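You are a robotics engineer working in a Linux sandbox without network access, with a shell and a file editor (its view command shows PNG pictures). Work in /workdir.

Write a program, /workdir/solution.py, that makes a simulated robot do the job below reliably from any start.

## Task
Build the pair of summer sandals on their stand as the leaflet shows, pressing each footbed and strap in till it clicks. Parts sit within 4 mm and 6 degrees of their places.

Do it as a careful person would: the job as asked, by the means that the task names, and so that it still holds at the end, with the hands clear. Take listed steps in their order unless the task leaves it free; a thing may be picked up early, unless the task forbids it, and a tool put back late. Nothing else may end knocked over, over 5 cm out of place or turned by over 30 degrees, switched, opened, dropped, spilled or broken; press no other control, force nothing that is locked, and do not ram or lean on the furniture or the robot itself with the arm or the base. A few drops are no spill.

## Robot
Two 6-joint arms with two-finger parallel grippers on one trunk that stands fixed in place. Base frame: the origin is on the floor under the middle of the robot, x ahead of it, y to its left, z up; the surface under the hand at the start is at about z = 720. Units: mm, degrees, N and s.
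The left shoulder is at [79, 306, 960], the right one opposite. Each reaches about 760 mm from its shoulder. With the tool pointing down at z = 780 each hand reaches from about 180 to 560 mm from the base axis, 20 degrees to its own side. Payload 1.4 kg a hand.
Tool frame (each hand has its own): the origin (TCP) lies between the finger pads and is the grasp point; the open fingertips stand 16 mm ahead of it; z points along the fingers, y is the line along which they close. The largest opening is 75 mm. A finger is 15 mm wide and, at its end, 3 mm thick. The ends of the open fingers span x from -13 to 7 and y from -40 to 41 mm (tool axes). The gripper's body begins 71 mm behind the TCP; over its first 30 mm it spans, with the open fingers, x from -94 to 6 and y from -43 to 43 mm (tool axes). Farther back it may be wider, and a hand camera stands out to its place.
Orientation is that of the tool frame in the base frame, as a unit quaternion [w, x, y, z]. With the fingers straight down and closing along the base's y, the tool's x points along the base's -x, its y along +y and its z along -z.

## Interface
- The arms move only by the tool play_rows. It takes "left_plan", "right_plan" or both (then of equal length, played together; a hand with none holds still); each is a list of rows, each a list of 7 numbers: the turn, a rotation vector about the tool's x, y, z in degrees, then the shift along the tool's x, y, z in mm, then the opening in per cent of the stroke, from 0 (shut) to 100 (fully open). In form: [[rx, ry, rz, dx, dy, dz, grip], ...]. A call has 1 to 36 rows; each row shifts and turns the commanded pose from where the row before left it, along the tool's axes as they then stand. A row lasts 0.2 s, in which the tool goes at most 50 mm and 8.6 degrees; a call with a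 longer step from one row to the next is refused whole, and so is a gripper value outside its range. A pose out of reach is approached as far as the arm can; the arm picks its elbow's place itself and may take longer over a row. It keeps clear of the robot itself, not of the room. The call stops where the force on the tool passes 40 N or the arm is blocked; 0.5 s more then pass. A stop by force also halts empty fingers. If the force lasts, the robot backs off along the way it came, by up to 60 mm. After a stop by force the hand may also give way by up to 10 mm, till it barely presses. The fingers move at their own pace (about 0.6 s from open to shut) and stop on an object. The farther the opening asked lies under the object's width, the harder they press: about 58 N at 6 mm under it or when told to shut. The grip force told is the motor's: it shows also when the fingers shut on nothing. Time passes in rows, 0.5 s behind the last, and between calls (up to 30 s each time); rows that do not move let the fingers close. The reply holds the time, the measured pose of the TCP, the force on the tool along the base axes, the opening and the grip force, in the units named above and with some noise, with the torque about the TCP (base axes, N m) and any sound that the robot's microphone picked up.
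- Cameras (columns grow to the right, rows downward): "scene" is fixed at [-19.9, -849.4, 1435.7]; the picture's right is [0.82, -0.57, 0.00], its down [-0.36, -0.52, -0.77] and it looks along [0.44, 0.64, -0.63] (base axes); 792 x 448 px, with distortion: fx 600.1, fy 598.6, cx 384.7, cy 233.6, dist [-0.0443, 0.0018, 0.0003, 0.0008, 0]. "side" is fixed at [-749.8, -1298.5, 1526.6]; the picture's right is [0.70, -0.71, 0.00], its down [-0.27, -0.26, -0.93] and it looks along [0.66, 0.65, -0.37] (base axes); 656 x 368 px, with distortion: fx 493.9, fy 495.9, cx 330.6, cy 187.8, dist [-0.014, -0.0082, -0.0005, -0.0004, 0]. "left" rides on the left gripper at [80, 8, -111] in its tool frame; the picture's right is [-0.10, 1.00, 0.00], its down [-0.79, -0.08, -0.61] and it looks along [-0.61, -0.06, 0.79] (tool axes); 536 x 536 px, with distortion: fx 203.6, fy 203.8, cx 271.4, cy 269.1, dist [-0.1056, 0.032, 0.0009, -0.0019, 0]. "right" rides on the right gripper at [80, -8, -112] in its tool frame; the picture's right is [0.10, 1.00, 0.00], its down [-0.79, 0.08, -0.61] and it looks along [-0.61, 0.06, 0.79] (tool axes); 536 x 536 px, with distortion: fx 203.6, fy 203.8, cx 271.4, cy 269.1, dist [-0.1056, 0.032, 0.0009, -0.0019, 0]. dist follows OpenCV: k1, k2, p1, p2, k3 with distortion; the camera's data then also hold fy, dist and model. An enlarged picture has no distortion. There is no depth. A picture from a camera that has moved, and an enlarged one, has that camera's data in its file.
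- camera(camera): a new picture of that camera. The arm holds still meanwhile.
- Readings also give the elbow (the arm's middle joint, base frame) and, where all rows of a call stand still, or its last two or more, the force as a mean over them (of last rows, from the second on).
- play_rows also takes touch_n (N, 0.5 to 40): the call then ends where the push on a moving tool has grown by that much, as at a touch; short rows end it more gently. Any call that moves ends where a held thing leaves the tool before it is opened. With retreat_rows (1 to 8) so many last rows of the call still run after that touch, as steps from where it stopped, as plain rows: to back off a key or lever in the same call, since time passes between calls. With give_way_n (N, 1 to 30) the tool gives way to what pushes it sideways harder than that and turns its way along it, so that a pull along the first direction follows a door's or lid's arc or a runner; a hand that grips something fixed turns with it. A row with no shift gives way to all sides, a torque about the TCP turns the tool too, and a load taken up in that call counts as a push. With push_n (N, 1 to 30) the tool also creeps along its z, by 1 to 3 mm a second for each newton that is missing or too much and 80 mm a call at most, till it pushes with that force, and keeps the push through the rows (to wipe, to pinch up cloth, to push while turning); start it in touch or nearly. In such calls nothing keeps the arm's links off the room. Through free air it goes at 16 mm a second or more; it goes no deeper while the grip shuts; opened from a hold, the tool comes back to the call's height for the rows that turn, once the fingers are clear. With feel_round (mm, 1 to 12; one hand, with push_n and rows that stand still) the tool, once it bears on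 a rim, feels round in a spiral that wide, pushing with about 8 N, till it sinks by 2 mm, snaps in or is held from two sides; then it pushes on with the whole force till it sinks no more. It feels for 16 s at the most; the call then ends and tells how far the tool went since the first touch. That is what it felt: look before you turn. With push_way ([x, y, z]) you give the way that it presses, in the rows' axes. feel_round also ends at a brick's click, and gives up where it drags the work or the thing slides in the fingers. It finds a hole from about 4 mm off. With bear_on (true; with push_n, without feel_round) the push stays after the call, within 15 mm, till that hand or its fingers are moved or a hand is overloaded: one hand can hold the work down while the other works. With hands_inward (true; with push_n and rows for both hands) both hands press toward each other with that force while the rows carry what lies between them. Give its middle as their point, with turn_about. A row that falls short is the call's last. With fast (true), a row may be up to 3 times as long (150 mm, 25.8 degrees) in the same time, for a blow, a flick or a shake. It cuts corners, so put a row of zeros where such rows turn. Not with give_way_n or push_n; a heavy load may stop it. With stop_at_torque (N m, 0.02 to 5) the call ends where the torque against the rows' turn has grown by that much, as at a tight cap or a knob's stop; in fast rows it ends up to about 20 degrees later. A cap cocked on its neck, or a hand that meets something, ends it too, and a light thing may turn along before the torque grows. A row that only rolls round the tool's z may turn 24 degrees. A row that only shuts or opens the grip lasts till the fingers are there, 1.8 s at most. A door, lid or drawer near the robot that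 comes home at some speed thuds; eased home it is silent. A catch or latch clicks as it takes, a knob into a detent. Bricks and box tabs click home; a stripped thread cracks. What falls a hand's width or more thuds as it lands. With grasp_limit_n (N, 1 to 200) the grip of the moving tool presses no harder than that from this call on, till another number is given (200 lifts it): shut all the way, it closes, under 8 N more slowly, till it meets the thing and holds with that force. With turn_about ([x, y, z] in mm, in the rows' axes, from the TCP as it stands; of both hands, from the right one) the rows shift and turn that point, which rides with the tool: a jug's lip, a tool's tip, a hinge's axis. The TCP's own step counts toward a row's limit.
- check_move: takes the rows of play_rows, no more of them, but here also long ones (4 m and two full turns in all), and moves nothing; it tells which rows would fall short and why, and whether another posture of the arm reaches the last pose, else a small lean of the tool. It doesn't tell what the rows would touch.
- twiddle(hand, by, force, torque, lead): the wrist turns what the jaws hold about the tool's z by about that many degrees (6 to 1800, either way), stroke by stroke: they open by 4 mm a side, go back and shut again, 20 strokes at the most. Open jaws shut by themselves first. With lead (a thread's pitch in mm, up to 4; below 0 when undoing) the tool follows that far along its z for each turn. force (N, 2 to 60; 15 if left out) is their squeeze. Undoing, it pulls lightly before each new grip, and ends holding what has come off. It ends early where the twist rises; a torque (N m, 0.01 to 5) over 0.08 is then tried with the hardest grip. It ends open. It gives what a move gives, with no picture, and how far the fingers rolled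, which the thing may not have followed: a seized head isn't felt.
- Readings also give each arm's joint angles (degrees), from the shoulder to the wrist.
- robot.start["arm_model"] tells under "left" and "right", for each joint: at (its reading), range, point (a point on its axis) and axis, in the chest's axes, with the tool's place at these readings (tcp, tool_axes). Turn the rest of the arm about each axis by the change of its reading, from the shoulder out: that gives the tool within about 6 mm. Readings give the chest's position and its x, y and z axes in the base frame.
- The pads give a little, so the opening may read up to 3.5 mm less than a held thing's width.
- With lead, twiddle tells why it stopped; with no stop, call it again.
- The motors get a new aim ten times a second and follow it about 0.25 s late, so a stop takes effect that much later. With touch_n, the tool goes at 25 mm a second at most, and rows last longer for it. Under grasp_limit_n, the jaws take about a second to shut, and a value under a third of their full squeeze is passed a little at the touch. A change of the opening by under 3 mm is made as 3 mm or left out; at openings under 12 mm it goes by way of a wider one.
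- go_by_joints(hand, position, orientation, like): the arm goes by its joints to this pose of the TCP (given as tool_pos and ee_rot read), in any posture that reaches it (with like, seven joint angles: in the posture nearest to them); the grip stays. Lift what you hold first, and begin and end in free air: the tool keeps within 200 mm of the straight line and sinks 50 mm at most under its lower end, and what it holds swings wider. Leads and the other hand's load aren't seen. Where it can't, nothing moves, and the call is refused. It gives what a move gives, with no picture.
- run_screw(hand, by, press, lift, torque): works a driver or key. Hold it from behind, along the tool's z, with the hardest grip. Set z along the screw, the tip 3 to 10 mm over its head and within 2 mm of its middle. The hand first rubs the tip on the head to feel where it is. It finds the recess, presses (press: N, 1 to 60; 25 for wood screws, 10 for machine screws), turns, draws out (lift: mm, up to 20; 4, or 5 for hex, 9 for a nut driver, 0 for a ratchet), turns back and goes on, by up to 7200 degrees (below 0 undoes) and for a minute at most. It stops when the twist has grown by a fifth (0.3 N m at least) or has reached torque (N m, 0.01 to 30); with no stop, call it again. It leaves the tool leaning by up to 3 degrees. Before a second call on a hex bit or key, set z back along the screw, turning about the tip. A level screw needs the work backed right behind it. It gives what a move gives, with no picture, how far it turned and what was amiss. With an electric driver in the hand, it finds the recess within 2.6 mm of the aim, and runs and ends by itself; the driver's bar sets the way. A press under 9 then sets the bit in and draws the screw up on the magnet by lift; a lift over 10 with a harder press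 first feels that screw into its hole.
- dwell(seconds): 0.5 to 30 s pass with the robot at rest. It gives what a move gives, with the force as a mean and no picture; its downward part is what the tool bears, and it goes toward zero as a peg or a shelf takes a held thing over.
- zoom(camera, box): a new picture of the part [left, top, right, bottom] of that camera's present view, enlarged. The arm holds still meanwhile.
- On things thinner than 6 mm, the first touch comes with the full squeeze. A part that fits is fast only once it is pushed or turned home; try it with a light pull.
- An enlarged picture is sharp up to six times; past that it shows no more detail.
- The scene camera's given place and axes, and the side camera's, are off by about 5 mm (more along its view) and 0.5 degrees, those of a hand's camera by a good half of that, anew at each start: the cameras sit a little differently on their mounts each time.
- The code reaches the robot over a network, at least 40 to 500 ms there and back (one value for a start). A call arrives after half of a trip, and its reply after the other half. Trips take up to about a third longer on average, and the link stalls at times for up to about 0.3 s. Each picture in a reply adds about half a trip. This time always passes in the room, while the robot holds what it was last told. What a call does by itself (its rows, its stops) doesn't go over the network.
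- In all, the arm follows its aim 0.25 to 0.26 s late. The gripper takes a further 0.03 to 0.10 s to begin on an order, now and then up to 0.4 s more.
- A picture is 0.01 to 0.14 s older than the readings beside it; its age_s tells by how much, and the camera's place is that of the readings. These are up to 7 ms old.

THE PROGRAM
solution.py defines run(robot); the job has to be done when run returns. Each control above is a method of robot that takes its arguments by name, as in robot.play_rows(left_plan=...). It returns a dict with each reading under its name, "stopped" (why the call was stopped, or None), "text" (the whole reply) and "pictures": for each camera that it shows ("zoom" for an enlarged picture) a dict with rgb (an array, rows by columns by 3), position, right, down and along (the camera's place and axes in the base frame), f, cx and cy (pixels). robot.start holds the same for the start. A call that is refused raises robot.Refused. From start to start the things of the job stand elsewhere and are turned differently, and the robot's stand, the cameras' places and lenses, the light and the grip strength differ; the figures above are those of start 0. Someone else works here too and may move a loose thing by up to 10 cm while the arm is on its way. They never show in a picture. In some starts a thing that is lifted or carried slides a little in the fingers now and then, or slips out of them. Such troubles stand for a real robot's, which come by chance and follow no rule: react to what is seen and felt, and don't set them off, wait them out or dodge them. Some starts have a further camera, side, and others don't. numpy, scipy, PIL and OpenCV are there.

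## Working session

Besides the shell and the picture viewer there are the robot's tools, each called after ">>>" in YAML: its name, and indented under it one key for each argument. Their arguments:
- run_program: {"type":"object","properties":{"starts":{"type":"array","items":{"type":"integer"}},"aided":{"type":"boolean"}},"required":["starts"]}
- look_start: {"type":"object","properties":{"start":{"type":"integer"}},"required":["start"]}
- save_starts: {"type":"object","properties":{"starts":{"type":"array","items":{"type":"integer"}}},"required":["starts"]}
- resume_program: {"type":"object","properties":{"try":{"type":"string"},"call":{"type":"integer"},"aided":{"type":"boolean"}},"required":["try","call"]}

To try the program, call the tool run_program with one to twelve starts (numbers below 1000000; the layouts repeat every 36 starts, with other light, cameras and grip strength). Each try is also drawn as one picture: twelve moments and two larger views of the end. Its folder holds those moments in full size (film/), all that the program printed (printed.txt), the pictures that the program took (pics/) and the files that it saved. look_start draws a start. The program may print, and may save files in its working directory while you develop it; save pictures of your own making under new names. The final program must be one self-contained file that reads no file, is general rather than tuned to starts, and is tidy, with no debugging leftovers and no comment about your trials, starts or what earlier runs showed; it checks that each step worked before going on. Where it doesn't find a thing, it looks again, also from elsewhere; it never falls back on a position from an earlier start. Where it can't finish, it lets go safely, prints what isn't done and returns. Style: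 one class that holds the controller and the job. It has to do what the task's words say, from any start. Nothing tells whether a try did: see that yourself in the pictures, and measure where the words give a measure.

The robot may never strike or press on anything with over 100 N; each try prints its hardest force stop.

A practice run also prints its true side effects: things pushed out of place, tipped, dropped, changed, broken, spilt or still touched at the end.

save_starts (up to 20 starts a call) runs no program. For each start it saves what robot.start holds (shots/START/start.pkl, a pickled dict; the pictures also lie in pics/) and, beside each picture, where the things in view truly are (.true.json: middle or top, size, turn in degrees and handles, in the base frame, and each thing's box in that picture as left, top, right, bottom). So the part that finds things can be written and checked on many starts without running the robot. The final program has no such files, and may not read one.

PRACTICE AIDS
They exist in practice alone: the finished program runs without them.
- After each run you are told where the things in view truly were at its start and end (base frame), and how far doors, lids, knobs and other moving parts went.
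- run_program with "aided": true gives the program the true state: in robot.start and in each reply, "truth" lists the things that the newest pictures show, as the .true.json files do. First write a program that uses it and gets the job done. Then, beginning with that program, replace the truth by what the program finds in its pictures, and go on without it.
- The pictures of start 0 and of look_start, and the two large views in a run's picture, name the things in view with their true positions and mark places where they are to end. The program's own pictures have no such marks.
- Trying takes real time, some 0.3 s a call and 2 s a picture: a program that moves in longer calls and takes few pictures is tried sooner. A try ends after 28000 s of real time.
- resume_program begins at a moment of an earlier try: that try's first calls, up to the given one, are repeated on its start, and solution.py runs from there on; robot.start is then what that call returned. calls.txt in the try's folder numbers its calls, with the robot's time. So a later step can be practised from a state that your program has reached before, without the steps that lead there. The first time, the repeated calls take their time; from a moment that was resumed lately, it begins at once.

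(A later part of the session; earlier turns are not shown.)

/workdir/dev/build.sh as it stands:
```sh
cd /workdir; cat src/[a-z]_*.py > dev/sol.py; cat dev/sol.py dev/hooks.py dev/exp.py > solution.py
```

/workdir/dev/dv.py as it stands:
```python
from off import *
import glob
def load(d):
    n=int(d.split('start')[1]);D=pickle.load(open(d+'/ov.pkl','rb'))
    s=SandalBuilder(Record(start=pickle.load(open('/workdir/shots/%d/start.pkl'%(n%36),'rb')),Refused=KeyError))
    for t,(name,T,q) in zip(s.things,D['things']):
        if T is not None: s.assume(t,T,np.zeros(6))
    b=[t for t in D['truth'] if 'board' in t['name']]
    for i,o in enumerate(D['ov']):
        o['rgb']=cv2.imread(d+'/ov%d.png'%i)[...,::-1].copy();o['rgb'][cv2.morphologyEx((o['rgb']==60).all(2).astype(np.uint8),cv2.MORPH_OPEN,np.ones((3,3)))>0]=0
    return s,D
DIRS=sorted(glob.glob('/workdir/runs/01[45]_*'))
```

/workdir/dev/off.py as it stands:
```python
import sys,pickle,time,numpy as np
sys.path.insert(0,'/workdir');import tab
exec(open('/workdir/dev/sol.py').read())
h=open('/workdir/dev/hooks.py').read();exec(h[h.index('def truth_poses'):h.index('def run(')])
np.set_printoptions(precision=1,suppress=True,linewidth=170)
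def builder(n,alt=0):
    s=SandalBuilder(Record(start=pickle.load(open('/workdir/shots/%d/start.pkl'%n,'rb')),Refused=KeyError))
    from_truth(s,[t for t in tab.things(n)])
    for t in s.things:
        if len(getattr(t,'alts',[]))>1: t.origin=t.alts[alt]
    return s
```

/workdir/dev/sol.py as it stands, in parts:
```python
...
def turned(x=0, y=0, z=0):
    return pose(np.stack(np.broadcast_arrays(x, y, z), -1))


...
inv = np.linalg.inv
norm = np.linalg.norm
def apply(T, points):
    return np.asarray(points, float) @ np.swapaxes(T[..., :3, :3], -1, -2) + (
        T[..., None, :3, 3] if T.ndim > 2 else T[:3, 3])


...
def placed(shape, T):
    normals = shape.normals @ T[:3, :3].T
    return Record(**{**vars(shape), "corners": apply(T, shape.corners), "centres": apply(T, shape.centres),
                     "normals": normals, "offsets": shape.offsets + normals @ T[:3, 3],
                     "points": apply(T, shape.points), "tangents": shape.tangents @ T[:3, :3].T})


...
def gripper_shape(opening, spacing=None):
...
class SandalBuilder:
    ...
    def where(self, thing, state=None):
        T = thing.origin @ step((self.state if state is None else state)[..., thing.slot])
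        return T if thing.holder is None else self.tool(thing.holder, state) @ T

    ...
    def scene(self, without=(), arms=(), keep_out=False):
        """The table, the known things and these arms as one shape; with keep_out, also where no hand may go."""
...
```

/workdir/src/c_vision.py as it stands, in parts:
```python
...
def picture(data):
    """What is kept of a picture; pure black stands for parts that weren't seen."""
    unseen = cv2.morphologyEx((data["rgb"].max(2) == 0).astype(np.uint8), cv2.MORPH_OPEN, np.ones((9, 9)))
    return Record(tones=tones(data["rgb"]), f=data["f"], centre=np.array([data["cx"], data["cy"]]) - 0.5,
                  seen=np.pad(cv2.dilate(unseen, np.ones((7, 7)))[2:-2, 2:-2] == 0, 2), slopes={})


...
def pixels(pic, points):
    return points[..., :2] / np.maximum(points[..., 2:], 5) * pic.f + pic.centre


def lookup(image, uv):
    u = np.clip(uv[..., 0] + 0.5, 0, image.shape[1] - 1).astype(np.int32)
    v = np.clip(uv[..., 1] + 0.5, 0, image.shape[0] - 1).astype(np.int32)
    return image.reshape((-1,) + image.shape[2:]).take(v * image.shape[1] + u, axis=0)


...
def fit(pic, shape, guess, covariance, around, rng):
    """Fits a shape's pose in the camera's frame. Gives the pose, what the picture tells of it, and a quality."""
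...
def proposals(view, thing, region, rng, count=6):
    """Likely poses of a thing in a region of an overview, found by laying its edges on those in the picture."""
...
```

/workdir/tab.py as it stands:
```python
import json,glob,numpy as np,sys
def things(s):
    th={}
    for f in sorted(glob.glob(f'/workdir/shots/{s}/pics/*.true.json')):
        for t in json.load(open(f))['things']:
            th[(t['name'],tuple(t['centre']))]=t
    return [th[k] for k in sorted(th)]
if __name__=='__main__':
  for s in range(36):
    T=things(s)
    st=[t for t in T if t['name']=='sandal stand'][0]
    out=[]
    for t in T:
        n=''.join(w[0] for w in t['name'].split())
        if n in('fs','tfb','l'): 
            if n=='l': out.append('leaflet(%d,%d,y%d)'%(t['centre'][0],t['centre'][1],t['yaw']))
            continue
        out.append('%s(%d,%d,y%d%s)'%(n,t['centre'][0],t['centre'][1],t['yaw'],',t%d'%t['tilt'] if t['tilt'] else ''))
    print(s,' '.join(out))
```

View /workdir/start0/pics/000_scene.png

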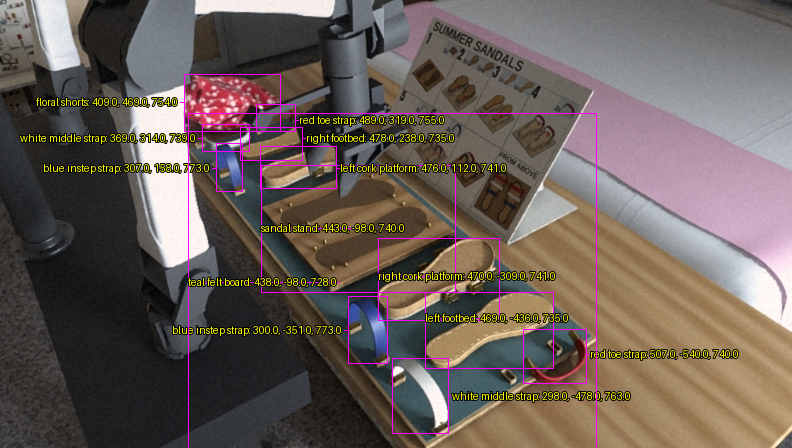

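```bash
cd /workdir && python3 tab.py | cut -c1-330; python3 -c "
import tab,json
for t in tab.things(0): print(json.dumps(t)[:260])"
```

```text
0 bis(300,-351,y-91) bis(307,158,y-91) lcp(476,112,y-91) lf(469,-436,y-91) rts(489,319,y-1) rts(507,-540,y-1,t114) rcp(470,-309,y-91) rf(478,238,y-91) ss(443,-98,y-91) wms(298,-478,y-91) wms(369,314,y-6,t90)
1 bis(322,195,y-89) bis(331,-315,y-89) lcp(492,154,y-89) lf(603,-527,y-4,t4) rts(436,-528,y104,t86) rts(538,365,y15,t90) rcp(500,-267,y-89) rf(490,280,y-89) ss(466,-57,y-89) wms(306,-484,y-73,t95) wms(307,320,y-131,t89)
2 bis(259,171,y-90) bis(261,-339,y-90) lcp(429,127,y-90) lf(431,-421,y-90) rts(366,-504,y-155,t90) rts(438,334,y0) rcp(430,-294,y-90) rf(428,253,y-90) ss(400,-84,y-90) wms(258,298,y-90) wms(513,-606,y23,t90)
3 bis(370,-255,y-90) bis(370,255,y-90) lcp(540,210,y-90) lf(540,-337,y-90) rts(595,-486,y50,t96) rts(608,409,y-178,t90) rcp(540,-211,y-90) rf(540,337,y-90) ss(510,0,y-90) wms(344,425,y-143,t97) wms(458,-441,y72,t86)
4 bis(266,-267,y-90) bis(266,243,y-90) leaflet(702,50,y-93) lcp(436,199,y-90) lf(463,-416,y-5) rts(337,-431,y-16,t90) rts(376,414,y-167,t90) rcp(436,-222,y-90) rf(435,325,y-90) ss(406,-12,y-90) wms(242,376,y-178,t81) wms(256,-476,y-121,t86)
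5 bis(311,-239,y-90) bis(311,271,y-90) lcp(481,227,y-90) lf(481,-321,y-90) rts(260,287,y90,t70) rts(429,-409,y-151,t90) rcp(481,-194,y-90) rf(480,353,y-90) ss(497,23,y180) wms(304,-409,y-12,t94) wms(307,368,y18,t90)
6 bis(326,218,y-90) bis(328,-292,y-90) lcp(497,174,y-90) lf(574,-367,y86) rts(506,382,y0) rts(563,-499,y15,t97) rcp(498,-247,y-90) rf(496,301,y-90) ss(467,-36,y-90) wms(349,367,y-1,t90) wms(461,-505,y177,t79)
7 bis(358,-249,y-91) bis(371,260,y-91) lcp(540,211,y-91) lf(526,-336,y-91) rts(555,419,y-1) rts(563,-481,y101,t91) rcp(529,-209,y-91) rf(543,338,y-91) ss(504,2,y-91) wms(374,387,y-91) wms(449,-474,y134,t86)
8 bis(403,-303,y-91) bis(412,207,y-91) lcp(581,159,y-91) lf(576,-415,y88) rts(545,359,y-9,t90) rts(626,-528,y-25,t96) rcp(574,-262,y-91) rf(551,271,y-90) ss(548,-51,y-91) wms(378,364,y-121,t94) wms(409,-514,y108,t86)
9 bis(209,145,y-90) bis(212,-365,y-90) leaflet(660,-165,y-92) lcp(379,102,y-90) lf(383,-446,y-90) rts(208,-504,y-11,t80) rts(277,330,y-165,t106) rcp(382,-319,y-90) rf(379,228,y-90) ss(351,-109,y-90) wms(208,272,y-90) wms(413,-603,y48,t94)
10 bis(354,-270,y-90) bis(355,240,y-90) lcp(525,195,y-90) lf(524,-352,y-90) rts(535,403,y0) rts(621,-447,y-117,t78) rcp(524,-226,y-90) rf(592,328,y87) ss(495,-15,y-90) wms(355,-439,y167,t90) wms(421,412,y-7,t90)
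11 bis(369,154,y-87) bis(393,-356,y-87) lcp(541,118,y-87) lf(567,-429,y-87) rts(541,325,y3) rts(627,-587,y-109,t90) rcp(561,-303,y-87) rf(534,244,y-87) ss(521,-94,y-87) wms(333,0,y-77,t99) wms(545,-583,y152,t90)
12 bis(261,-343,y-92) bis(276,167,y-92) lcp(444,117,y-92) lf(429,-430,y-92) rts(438,-578,y-84,t94) rts(460,325,y-2) rcp(432,-303,y-92) rf(448,244,y-92) ss(408,-92,y-92) wms(232,-571,y-39,t90) wms(260,277,y160,t82)
13 bis(351,-322,y-91) bis(363,188,y-91) lcp(532,139,y-91) lf(519,-408,y-91) rts(536,-529,y-85,t85) rts(598,362,y-153,t105) rcp(522,-282,y-91) rf(535,265,y-91) ss(497,-71,y-91) wms(314,311,y-41,t98) wms(334,-527,y-29,t90)
14 bis(272,-343,y-91) bis(278,167,y-91) leaflet(712,-149,y-93) lcp(447,120,y-91) lf(441,-427,y-91) rts(394,-604,y-131,t90) rts(459,328,y-1) rcp(443,-301,y-91) rf(449,247,y-91) ss(415,-90,y-91) wms(230,329,y80,t79) wms(538,-543,y-95,t86)
15 bis(315,-302,y-92) bis(336,207,y-92) lcp(504,156,y-92) lf(482,-391,y-92) rts(437,-508,y-64,t91) rts(523,363,y-2) rcp(487,-265,y-92) rf(510,282,y-92) ss(466,-53,y-92) wms(314,-481,y-15,t95) wms(342,334,y-92)
16 bis(319,-306,y-90) bis(321,204,y-90) lcp(491,159,y-90) lf(489,-389,y-90) rts(485,-466,y20,t90) rts(501,366,y0) rcp(489,-262,y-90) rf(491,285,y-90) ss(460,-52,y-90) wms(324,394,y9,t77) wms(415,-559,y34,t90)
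17 bis(244,-351,y-91) bis(250,159,y-91) leaflet(665,-100,y-90) lcp(419,112,y-91) lf(413,-435,y-91) rts(281,-571,y-166,t90) rts(431,319,y-1) rcp(414,-309,y-91) rf(488,233,y87) ss(387,-98,y-91) wms(251,286,y-91) wms(432,-534,y-20,t107)
18 bis(256,250,y-89) bis(265,-260,y-89) leaflet(707,40,y-92) lcp(427,209,y-89) lf(437,-339,y-89) rts(433,417,y1) rts(460,-468,y101,t86) rcp(435,-212,y-89) rf(461,336,y-91) ss(401,-2,y-89) wms(267,-483,y174,t90) wms(269,393,y6,t90)
19 bis(255,186,y-89) bis(260,-324,y-89) lcp(425,143,y-89) lf(431,-405,y-89) rts(433,350,y1) rts(465,-547,y-151,t90) rcp(429,-278,y-89) rf(424,269,y-89) ss(397,-68,y-89) wms(307,346,y32,t90) wms(346,-536,y13,t95)
20 bis(237,-374,y-91) bis(243,136,y-91) lcp(412,89,y-91) lf(479,-467,y-97) rts(244,-588,y-179,t90) rts(410,327,y86,t83) rcp(408,-332,y-91) rf(414,216,y-91) ss(380,-121,y-91) wms(249,315,y-158,t98) wms(347,-597,y-176,t90)
21 bis(320,-355,y-90) bis(320,155,y-90) lcp(490,110,y-90) lf(490,-437,y-90) rts(448,331,y64,t91) rts(521,-612,y-29,t90) rcp(490,-311,y-90) rf(490,237,y-90) ss(460,-100,y-90) wms(312,250,y7,t81) wms(354,-581,y-2,t90)
22 bis(322,153,y-89) bis(328,-357,y-89) lcp(493,110,y-89) lf(498,-437,y-89) rts(501,318,y1) rts(578,-526,y17,t90) rcp(497,-310,y-89) rf(491,237,y-89) ss(428,-101,y89) wms(365,313,y35,t90) wms(416,-562,y159,t81)
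23 bis(312,174,y-89) bis(323,-336,y-89) lcp(483,133,y-89) lf(495,-415,y-89) rts(463,-496,y151,t90) rts(488,340,y1) rcp(492,-288,y-89) rf(480,259,y-89) ss(457,-78,y-89) wms(300,-481,y-108,t93) wms(309,271,y163,t90)
24 bis(280,226,y-88) bis(294,-284,y-88) lcp(451,186,y-88) lf(466,-362,y-88) rts(290,-505,y-57,t100) rts(456,393,y2) rcp(463,-235,y-88) rf(448,312,y-88) ss(427,-25,y-88) wms(340,410,y11,t90) wms(395,-486,y100,t86)
25 bis(320,-255,y-90) bis(320,255,y-90) lcp(490,210,y-90) lf(490,-337,y-90) rts(398,438,y-12,t90) rts(409,-430,y67,t82) rcp(490,-211,y-90) rf(490,337,y-90) ss(460,0,y-90) wms(313,387,y163,t90) wms(502,-512,y100,t90)
26 bis(322,134,y-89) bis(335,-376,y-89) lcp(493,94,y-89) lf(507,-454,y-89) rts(498,301,y1) rts(597,-587,y23,t96) rcp(504,-327,y-89) rf(490,220,y-89) ss(468,-118,y-89) wms(325,306,y22,t90) wms(351,-601,y-169,t90)
27 bis(370,-255,y-90) bis(370,255,y-90) lcp(540,210,y-90) lf(509,-502,y82) rts(515,444,y-167,t103) rts(558,-341,y-49,t90) rcp(540,-211,y-90) rf(540,337,y-90) ss(510,0,y-90) wms(356,417,y-118,t95) wms(397,-365,y-1,t90)
28 bis(270,-305,y-90) bis(270,205,y-90) lcp(475,154,y91) lf(440,-387,y-90) rts(350,389,y-159,t104) rts(411,-509,y-31,t98) rcp(440,-261,y-90) rf(440,287,y-90) ss(410,-50,y-90) wms(306,-494,y7,t105) wms(504,366,y-21,t90)
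29 bis(323,154,y-88) bis(341,-356,y-88) lcp(494,115,y-88) lf(513,-432,y-88) rts(506,-607,y-177,t90) rts(594,368,y108,t94) rcp(509,-305,y-88) rf(490,242,y-88) ss(472,-96,y-88) wms(318,-551,y-132,t87) wms(318,281,y-88)
30 bis(270,-255,y-90) bis(270,255,y-90) leaflet(703,-86,y-91) lcp(485,205,y88) lf(440,-337,y-90) rts(216,408,y-62,t101) rts(350,-495,y-148,t90) rcp(440,-211,y-90) rf(440,337,y-90) ss(410,0,y-90) wms(338,420,y40,t91) wms(524,-470,y75,t91)
31 bis(375,-258,y-92) bis(391,251,y-92) lcp(559,201,y-92) lf(542,-346,y-92) rts(576,408,y-2) rts(612,-447,y-62,t83) rcp(546,-219,y-92) rf(564,328,y-92) ss(523,-8,y-92) wms(359,-478,y165,t80) wms(390,410,y150,t85)
32 bis(320,-366,y-90) bis(322,144,y-90) lcp(492,99,y-90) lf(490,-448,y-90) rts(543,-536,y-170,t90) rts(588,334,y93,t83) rcp(490,-322,y-90) rf(493,226,y-90) ss(461,-111,y-90) wms(306,270,y174,t83) wms(318,-478,y83,t90)
33 bis(378,156,y-88) bis(395,-354,y-88) lcp(549,117,y-88) lf(567,-430,y-88) rts(552,325,y2) rts(647,-553,y-23,t98) rcp(563,-304,y-88) rf(545,244,y-88) ss(526,-94,y-88) wms(344,292,y156,t81) wms(415,-539,y-27,t99)
34 bis(220,-355,y-90) bis(220,155,y-90) lcp(390,110,y-90) lf(390,-437,y-90) rts(339,-599,y-60,t90) rts(400,318,y0) rcp(390,-311,y-90) rf(386,241,y89) ss(360,-100,y-90) wms(255,350,y-180,t94) wms(475,-586,y15,t90)
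35 bis(356,206,y-89) bis(363,-304,y-89) lcp(527,164,y-89) lf(534,-383,y-89) rts(550,366,y-14,t90) rts(570,-558,y109,t90) rcp(533,-257,y-89) rf(525,291,y-89) ss(500,-47,y-89) wms(391,386,y151,t101) wms(466,-512,y103,t87)
{"name": "blue instep strap", "centre": [300.0, -351.0, 773.0], "size": [79.0, 20.0, 88.0], "yaw": -91.0, "tilt": 0, "foot_top_z": [729.0, 817.0], "box": [340, 227, 363, 257]}
{"name": "blue instep strap", "centre": [307.0, 158.0, 773.0], "size": [79.0, 20.0, 88.0], "yaw": -91.0, "tilt": 0, "foot_top_z": [729.0, 817.0], "box": [248, 186, 265, 206]}
{"name": "floral shorts", "centre": [409.0, 469.0, 754.0], "corners": [[558.0, 431.0, 722.0], [533.0, 550.0, 723.0], [304.0, 524.0, 721.0], [335.0, 376.0, 754.0]], "top_z": 835.0, "own_corners": [[399.0, 423.0, 721.0], [528.0, 432.0, 721.0], [528.0, 536.0, 725
{"name": "left cork platform", "centre": [476.0, 112.0, 741.0], "size": [111.0, 235.0, 24.0], "yaw": -91.0, "tilt": 0, "foot_top_z": [729.0, 753.0], "box": [300, 185, 322, 201]}
{"name": "left footbed", "centre": [469.0, -436.0, 735.0], "size": [80.0, 227.0, 12.0], "yaw": -91.0, "tilt": 0, "foot_top_z": [729.0, 741.0], "box": [378, 231, 430, 257]}
{"name": "red toe strap", "centre": [489.0, 319.0, 755.0], "size": [96.0, 20.0, 52.0], "yaw": -1.0, "tilt": 0, "foot_top_z": [729.0, 780.0], "box": [258, 173, 275, 187]}
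{"name": "red toe strap", "centre": [507.0, -540.0, 740.0], "size": [96.0, 20.0, 52.0], "yaw": -1.0, "tilt": 114, "foot_top_z": [720.0, 759.0], "box": [422, 237, 448, 258]}
{"name": "right cork platform", "centre": [470.0, -309.0, 741.0], "size": [111.0, 235.0, 24.0], "yaw": -91.0, "tilt": 0, "foot_top_z": [729.0, 753.0], "box": [350, 214, 402, 245]}
{"name": "right footbed", "centre": [478.0, 238.0, 735.0], "size": [80.0, 227.0, 12.0], "yaw": -91.0, "tilt": 0, "foot_top_z": [729.0, 741.0], "box": [255, 189, 272, 199]}
{"name": "sandal stand", "centre": [443.0, -98.0, 740.0], "size": [262.0, 262.0, 23.0], "yaw": -91.0, "tilt": 0, "foot_top_z": [729.0, 752.0], "box": [296, 194, 377, 237]}
{"name": "teal felt board", "centre": [438.0, -98.0, 728.0], "size": [880.0, 330.0, 17.0], "yaw": -91.0, "tilt": 0, "foot_top_z": [720.0, 737.0], "box": [242, 181, 451, 282]}
{"name": "white middle strap", "centre": [298.0, -478.0, 763.0], "size": [100.0, 20.0, 68.0], "yaw": -91.0, "tilt": 0, "foot_top_z": [729.0, 797.0], "box": [368, 246, 396, 273]}
{"name": "white middle strap", "centre": [369.0, 314.0, 739.0], "size": [100.0, 20.0, 68.0], "yaw": -6.0, "tilt": 90, "foot_top_z": [729.0, 749.0], "box": [231, 184, 257, 197]}
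```

```bash
cd /workdir/dev && cat mont.py && python3 -c "
import cv2,numpy as np
a=[cv2.imread('/workdir/runs/015_start%d/ov%d.png'%k) for k in((28,2),(28,6),(11,6),(1,2))]
b=[x[30:600,(0 if i in(0,3) else 720):(720 if i in(0,3) else 1440)] for i,x in enumerate(a)]
cv2.imwrite('/tmp/a.png',np.vstack([np.hstack(b[:2]),np.hstack(b[2:])]))"
```

```text
import sys,glob
from PIL import Image,ImageDraw
def mont(fs,out,cols=4,w=None):
    ims=[Image.open(f).convert('RGB') if isinstance(f,str) else Image.fromarray(f) for f in fs]
    if w: ims=[i.resize((w,int(i.size[1]*w/i.size[0])),Image.LANCZOS) for i in ims]
    W=max(i.size[0] for i in ims);H=max(i.size[1] for i in ims)
    M=Image.new('RGB',(W*min(cols,len(ims)),H*((len(ims)+cols-1)//cols)))
    for j,(i,f) in enumerate(zip(ims,fs)):
        if isinstance(f,str): ImageDraw.Draw(i).text((3,3),f.split('/')[-1][:-4],fill=(255,255,0))
        M.paste(i,((j%cols)*W,(j//cols)*H))
    M.save(out)
if __name__=='__main__':
    run=glob.glob('/workdir/runs/%s_*'%sys.argv[1])[0]
    ids=[]
    for a in sys.argv[4:]:
        if '-' in a: x,y=a.split('-');ids+=range(int(x),int(y)+1)
        else: ids.append(int(a))
    fs=[f for i in ids for f in glob.glob(run+'/pics/%03d_*.png'%i)]
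    mont(fs,'/tmp/a.png',int(sys.argv[2]),int(sys.argv[3]) or None)
```

View /tmp/a.png

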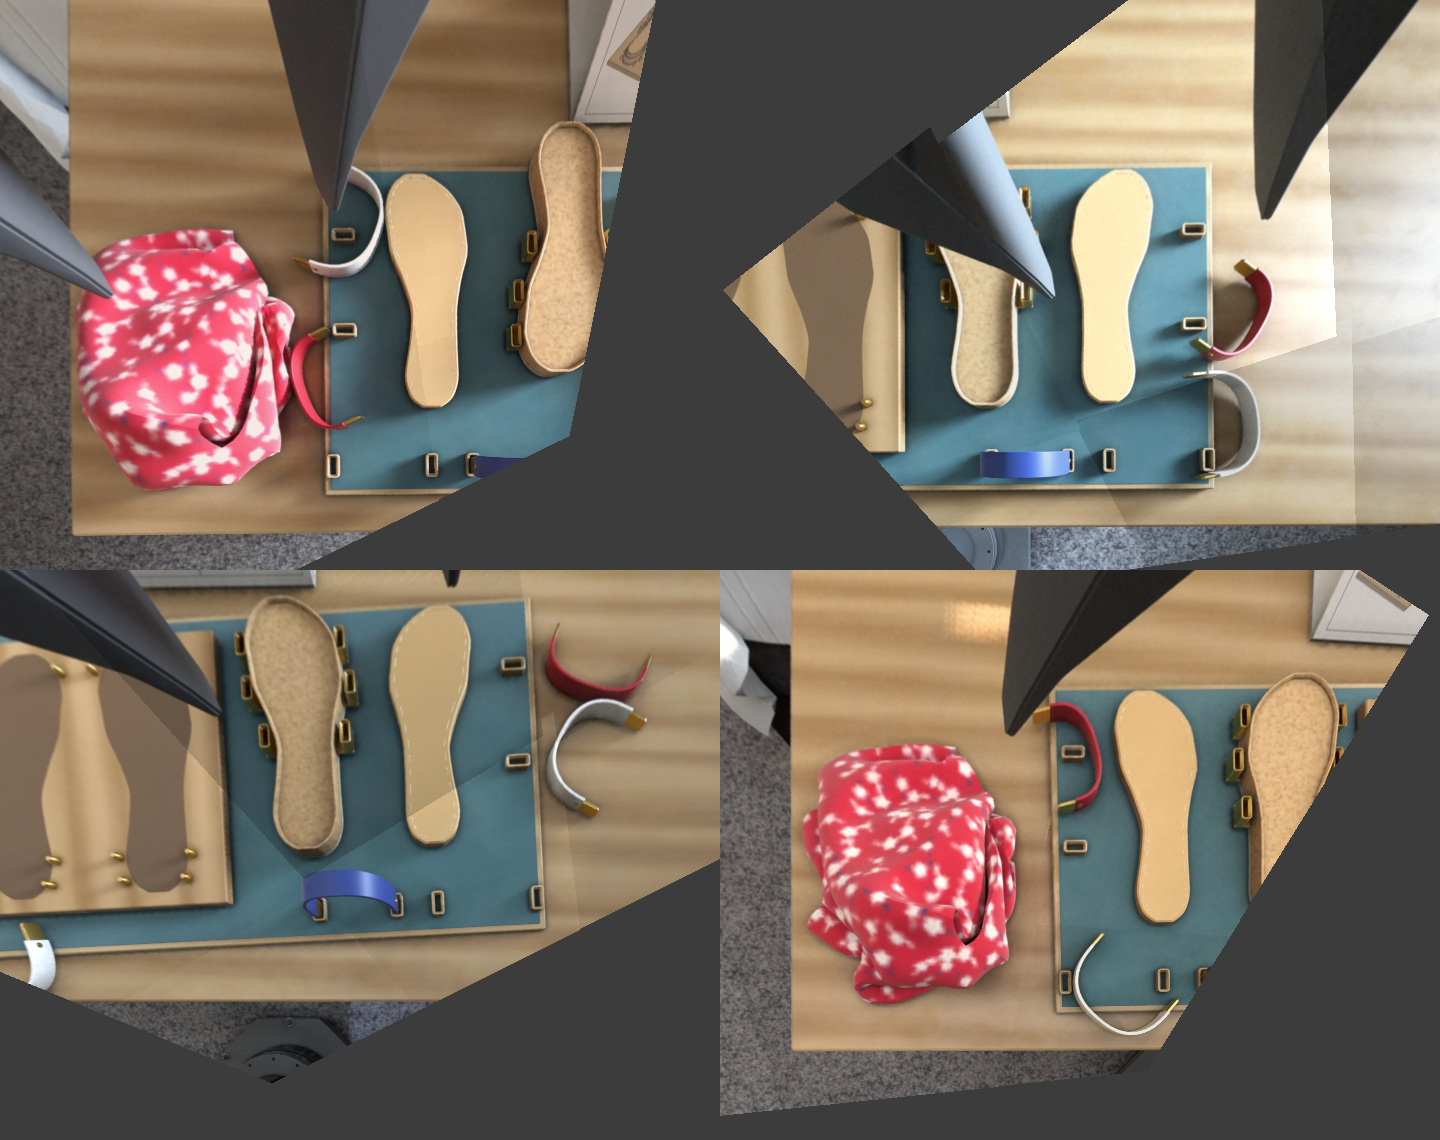

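```bash
cd /workdir/dev && cat > det2.py <<'EOF'
from dv import *
rng=np.random.default_rng(0)
def perr(view,t,Z,U):
    p=t.shape.points[::7];a=pixels(view,apply(Z,p))
    return min(norm(a-pixels(view,apply(inv(view.camera)@U@k,p)),axis=1).mean() for k in ([np.eye(4),turned(z=180)] if t.kind=='strap' else [np.eye(4)]))
def cover(view,shape,border):
    mask=np.zeros(view.seen.shape,np.uint8)
    for c in pixels(view,apply(inv(view.camera),shape.corners)): cv2.fillConvexPoly(mask,cv2.convexHull(np.clip(c,-5000,5000).astype(np.int32)),1)
    return cv2.dilate(mask,np.ones((border,border)))>0
def getview(s,o):
    view=Record(**vars(picture(o)),camera=o['camera'])
    grip=placed(gripper_shape(o['opening']),o['true']@inv(s.arms[o['hand']=='right'].mount))
    grip=Record(corners=grip.corners[1:])
    view.seen&=~cover(view,grip,21)
    return view
if __name__=='__main__':
  stat={};R=[]
  for d in DIRS[int(sys.argv[1])::int(sys.argv[2])]:
    s,D=load(d);out=[];t0=time.time()
    for i,o in enumerate(D['ov']):
        if i not in (1,2,5,6): continue
        view=getview(s,o);around=placed(s.scene(s.things[2:]),inv(view.camera))
        for name in dict.fromkeys(t.name for t in s.things[2:]):
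            if len(sys.argv)>3 and sys.argv[3] not in name: continue
            ts=[t for t in s.things if t.name==name];vis=[]
            for t in ts:
                if t.origin is None: continue
                v=lookup(view.seen,pixels(view,apply(inv(view.camera)@s.where(t),t.shape.points))).mean()
                vis.append((t,v))
            t=ts[0];pr=proposals(view,t,1,rng,5);res=[]
            for sc,T in pr:
                A=np.kron(np.eye(2),T[:3,:3]);cov=A.T@np.diag(np.square([6,6,4,3,3,5] if t.strap else [1.5,1.5,2,3,3,4]))@A
                r=fit(view,t.shape,inv(view.camera)@T,cov,around,rng)
                e=[perr(view,t,r.Z,s.where(u)) for u,v in vis];res.append((sc,r.quality,r.count,e))
            R.append((d[-8:],i,name,[v for _,v in vis],res))
  pickle.dump(R,open('/tmp/det%s.pkl'%sys.argv[1],'wb'))
EOF
cat > det2s.py <<'EOF'
import pickle,numpy as np
R=pickle.load(open('/tmp/det0.pkl','rb'))+pickle.load(open('/tmp/det1.pkl','rb'))
st={};fp={}
for d,i,name,vis,res in R:
    k=name.split()[0] if 'strap' in name else name.split()[1]
    for j,v in enumerate(vis):
        if v>.7:
            g=[(q,r) for r,(sc,q,n,e) in enumerate(res) if e[j]<5]
            st.setdefault(k,[]).append(max(g)[0] if g else 0)
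            if not g or max(g)[0]<.45: print('MISS',d,i,name,'v%.1f'%v,['%.2f/%.2f/%.0f'%(sc,q,e[j]) for sc,q,n,e in res[:3]])
    for sc,q,n,e in res:
        if min(e,default=99)>8:
            fp.setdefault(k,[]).append(q)
            if q>.5: print('  FP',d,i,name,'%.2f q%.2f n%d'%(sc,q,n),np.round(e),np.round(vis,1))
for k in st: print(k,len(st[k]),'found',np.mean(np.array(st[k])>.45).round(2),'q',np.percentile([q for q in st[k] if q],[5,25,50]).round(2),'fp',np.percentile(fp[k],[50,90,99,100]).round(2))
EOF
sh build.sh; export OMP_NUM_THREADS=1; time (python3 det2.py 0 2 & python3 det2.py 1 2; wait); python3 det2s.py
```

```text
Traceback (most recent call last):
  File "/workdir/dev/det2.py", line 30, in <module>
    t=ts[0];pr=proposals(view,t,1,rng,5);res=[]
               ~~~~~~~~~^^^^^^^^^^^^^^^^
  File "<string>", line 555, in proposals
ValueError: index 907200 is out of bounds for array with size 907200

real	3m51.287s
user	3m53.898s
sys	0m5.167s
Traceback (most recent call last):
  File "/workdir/dev/det2s.py", line 2, in <module>
    R=pickle.load(open('/tmp/det0.pkl','rb'))+pickle.load(open('/tmp/det1.pkl','rb'))
                  ~~~~^^^^^^^^^^^^^^^^^^^^^^
FileNotFoundError: [Errno 2] No such file or directory: '/tmp/det0.pkl'
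```

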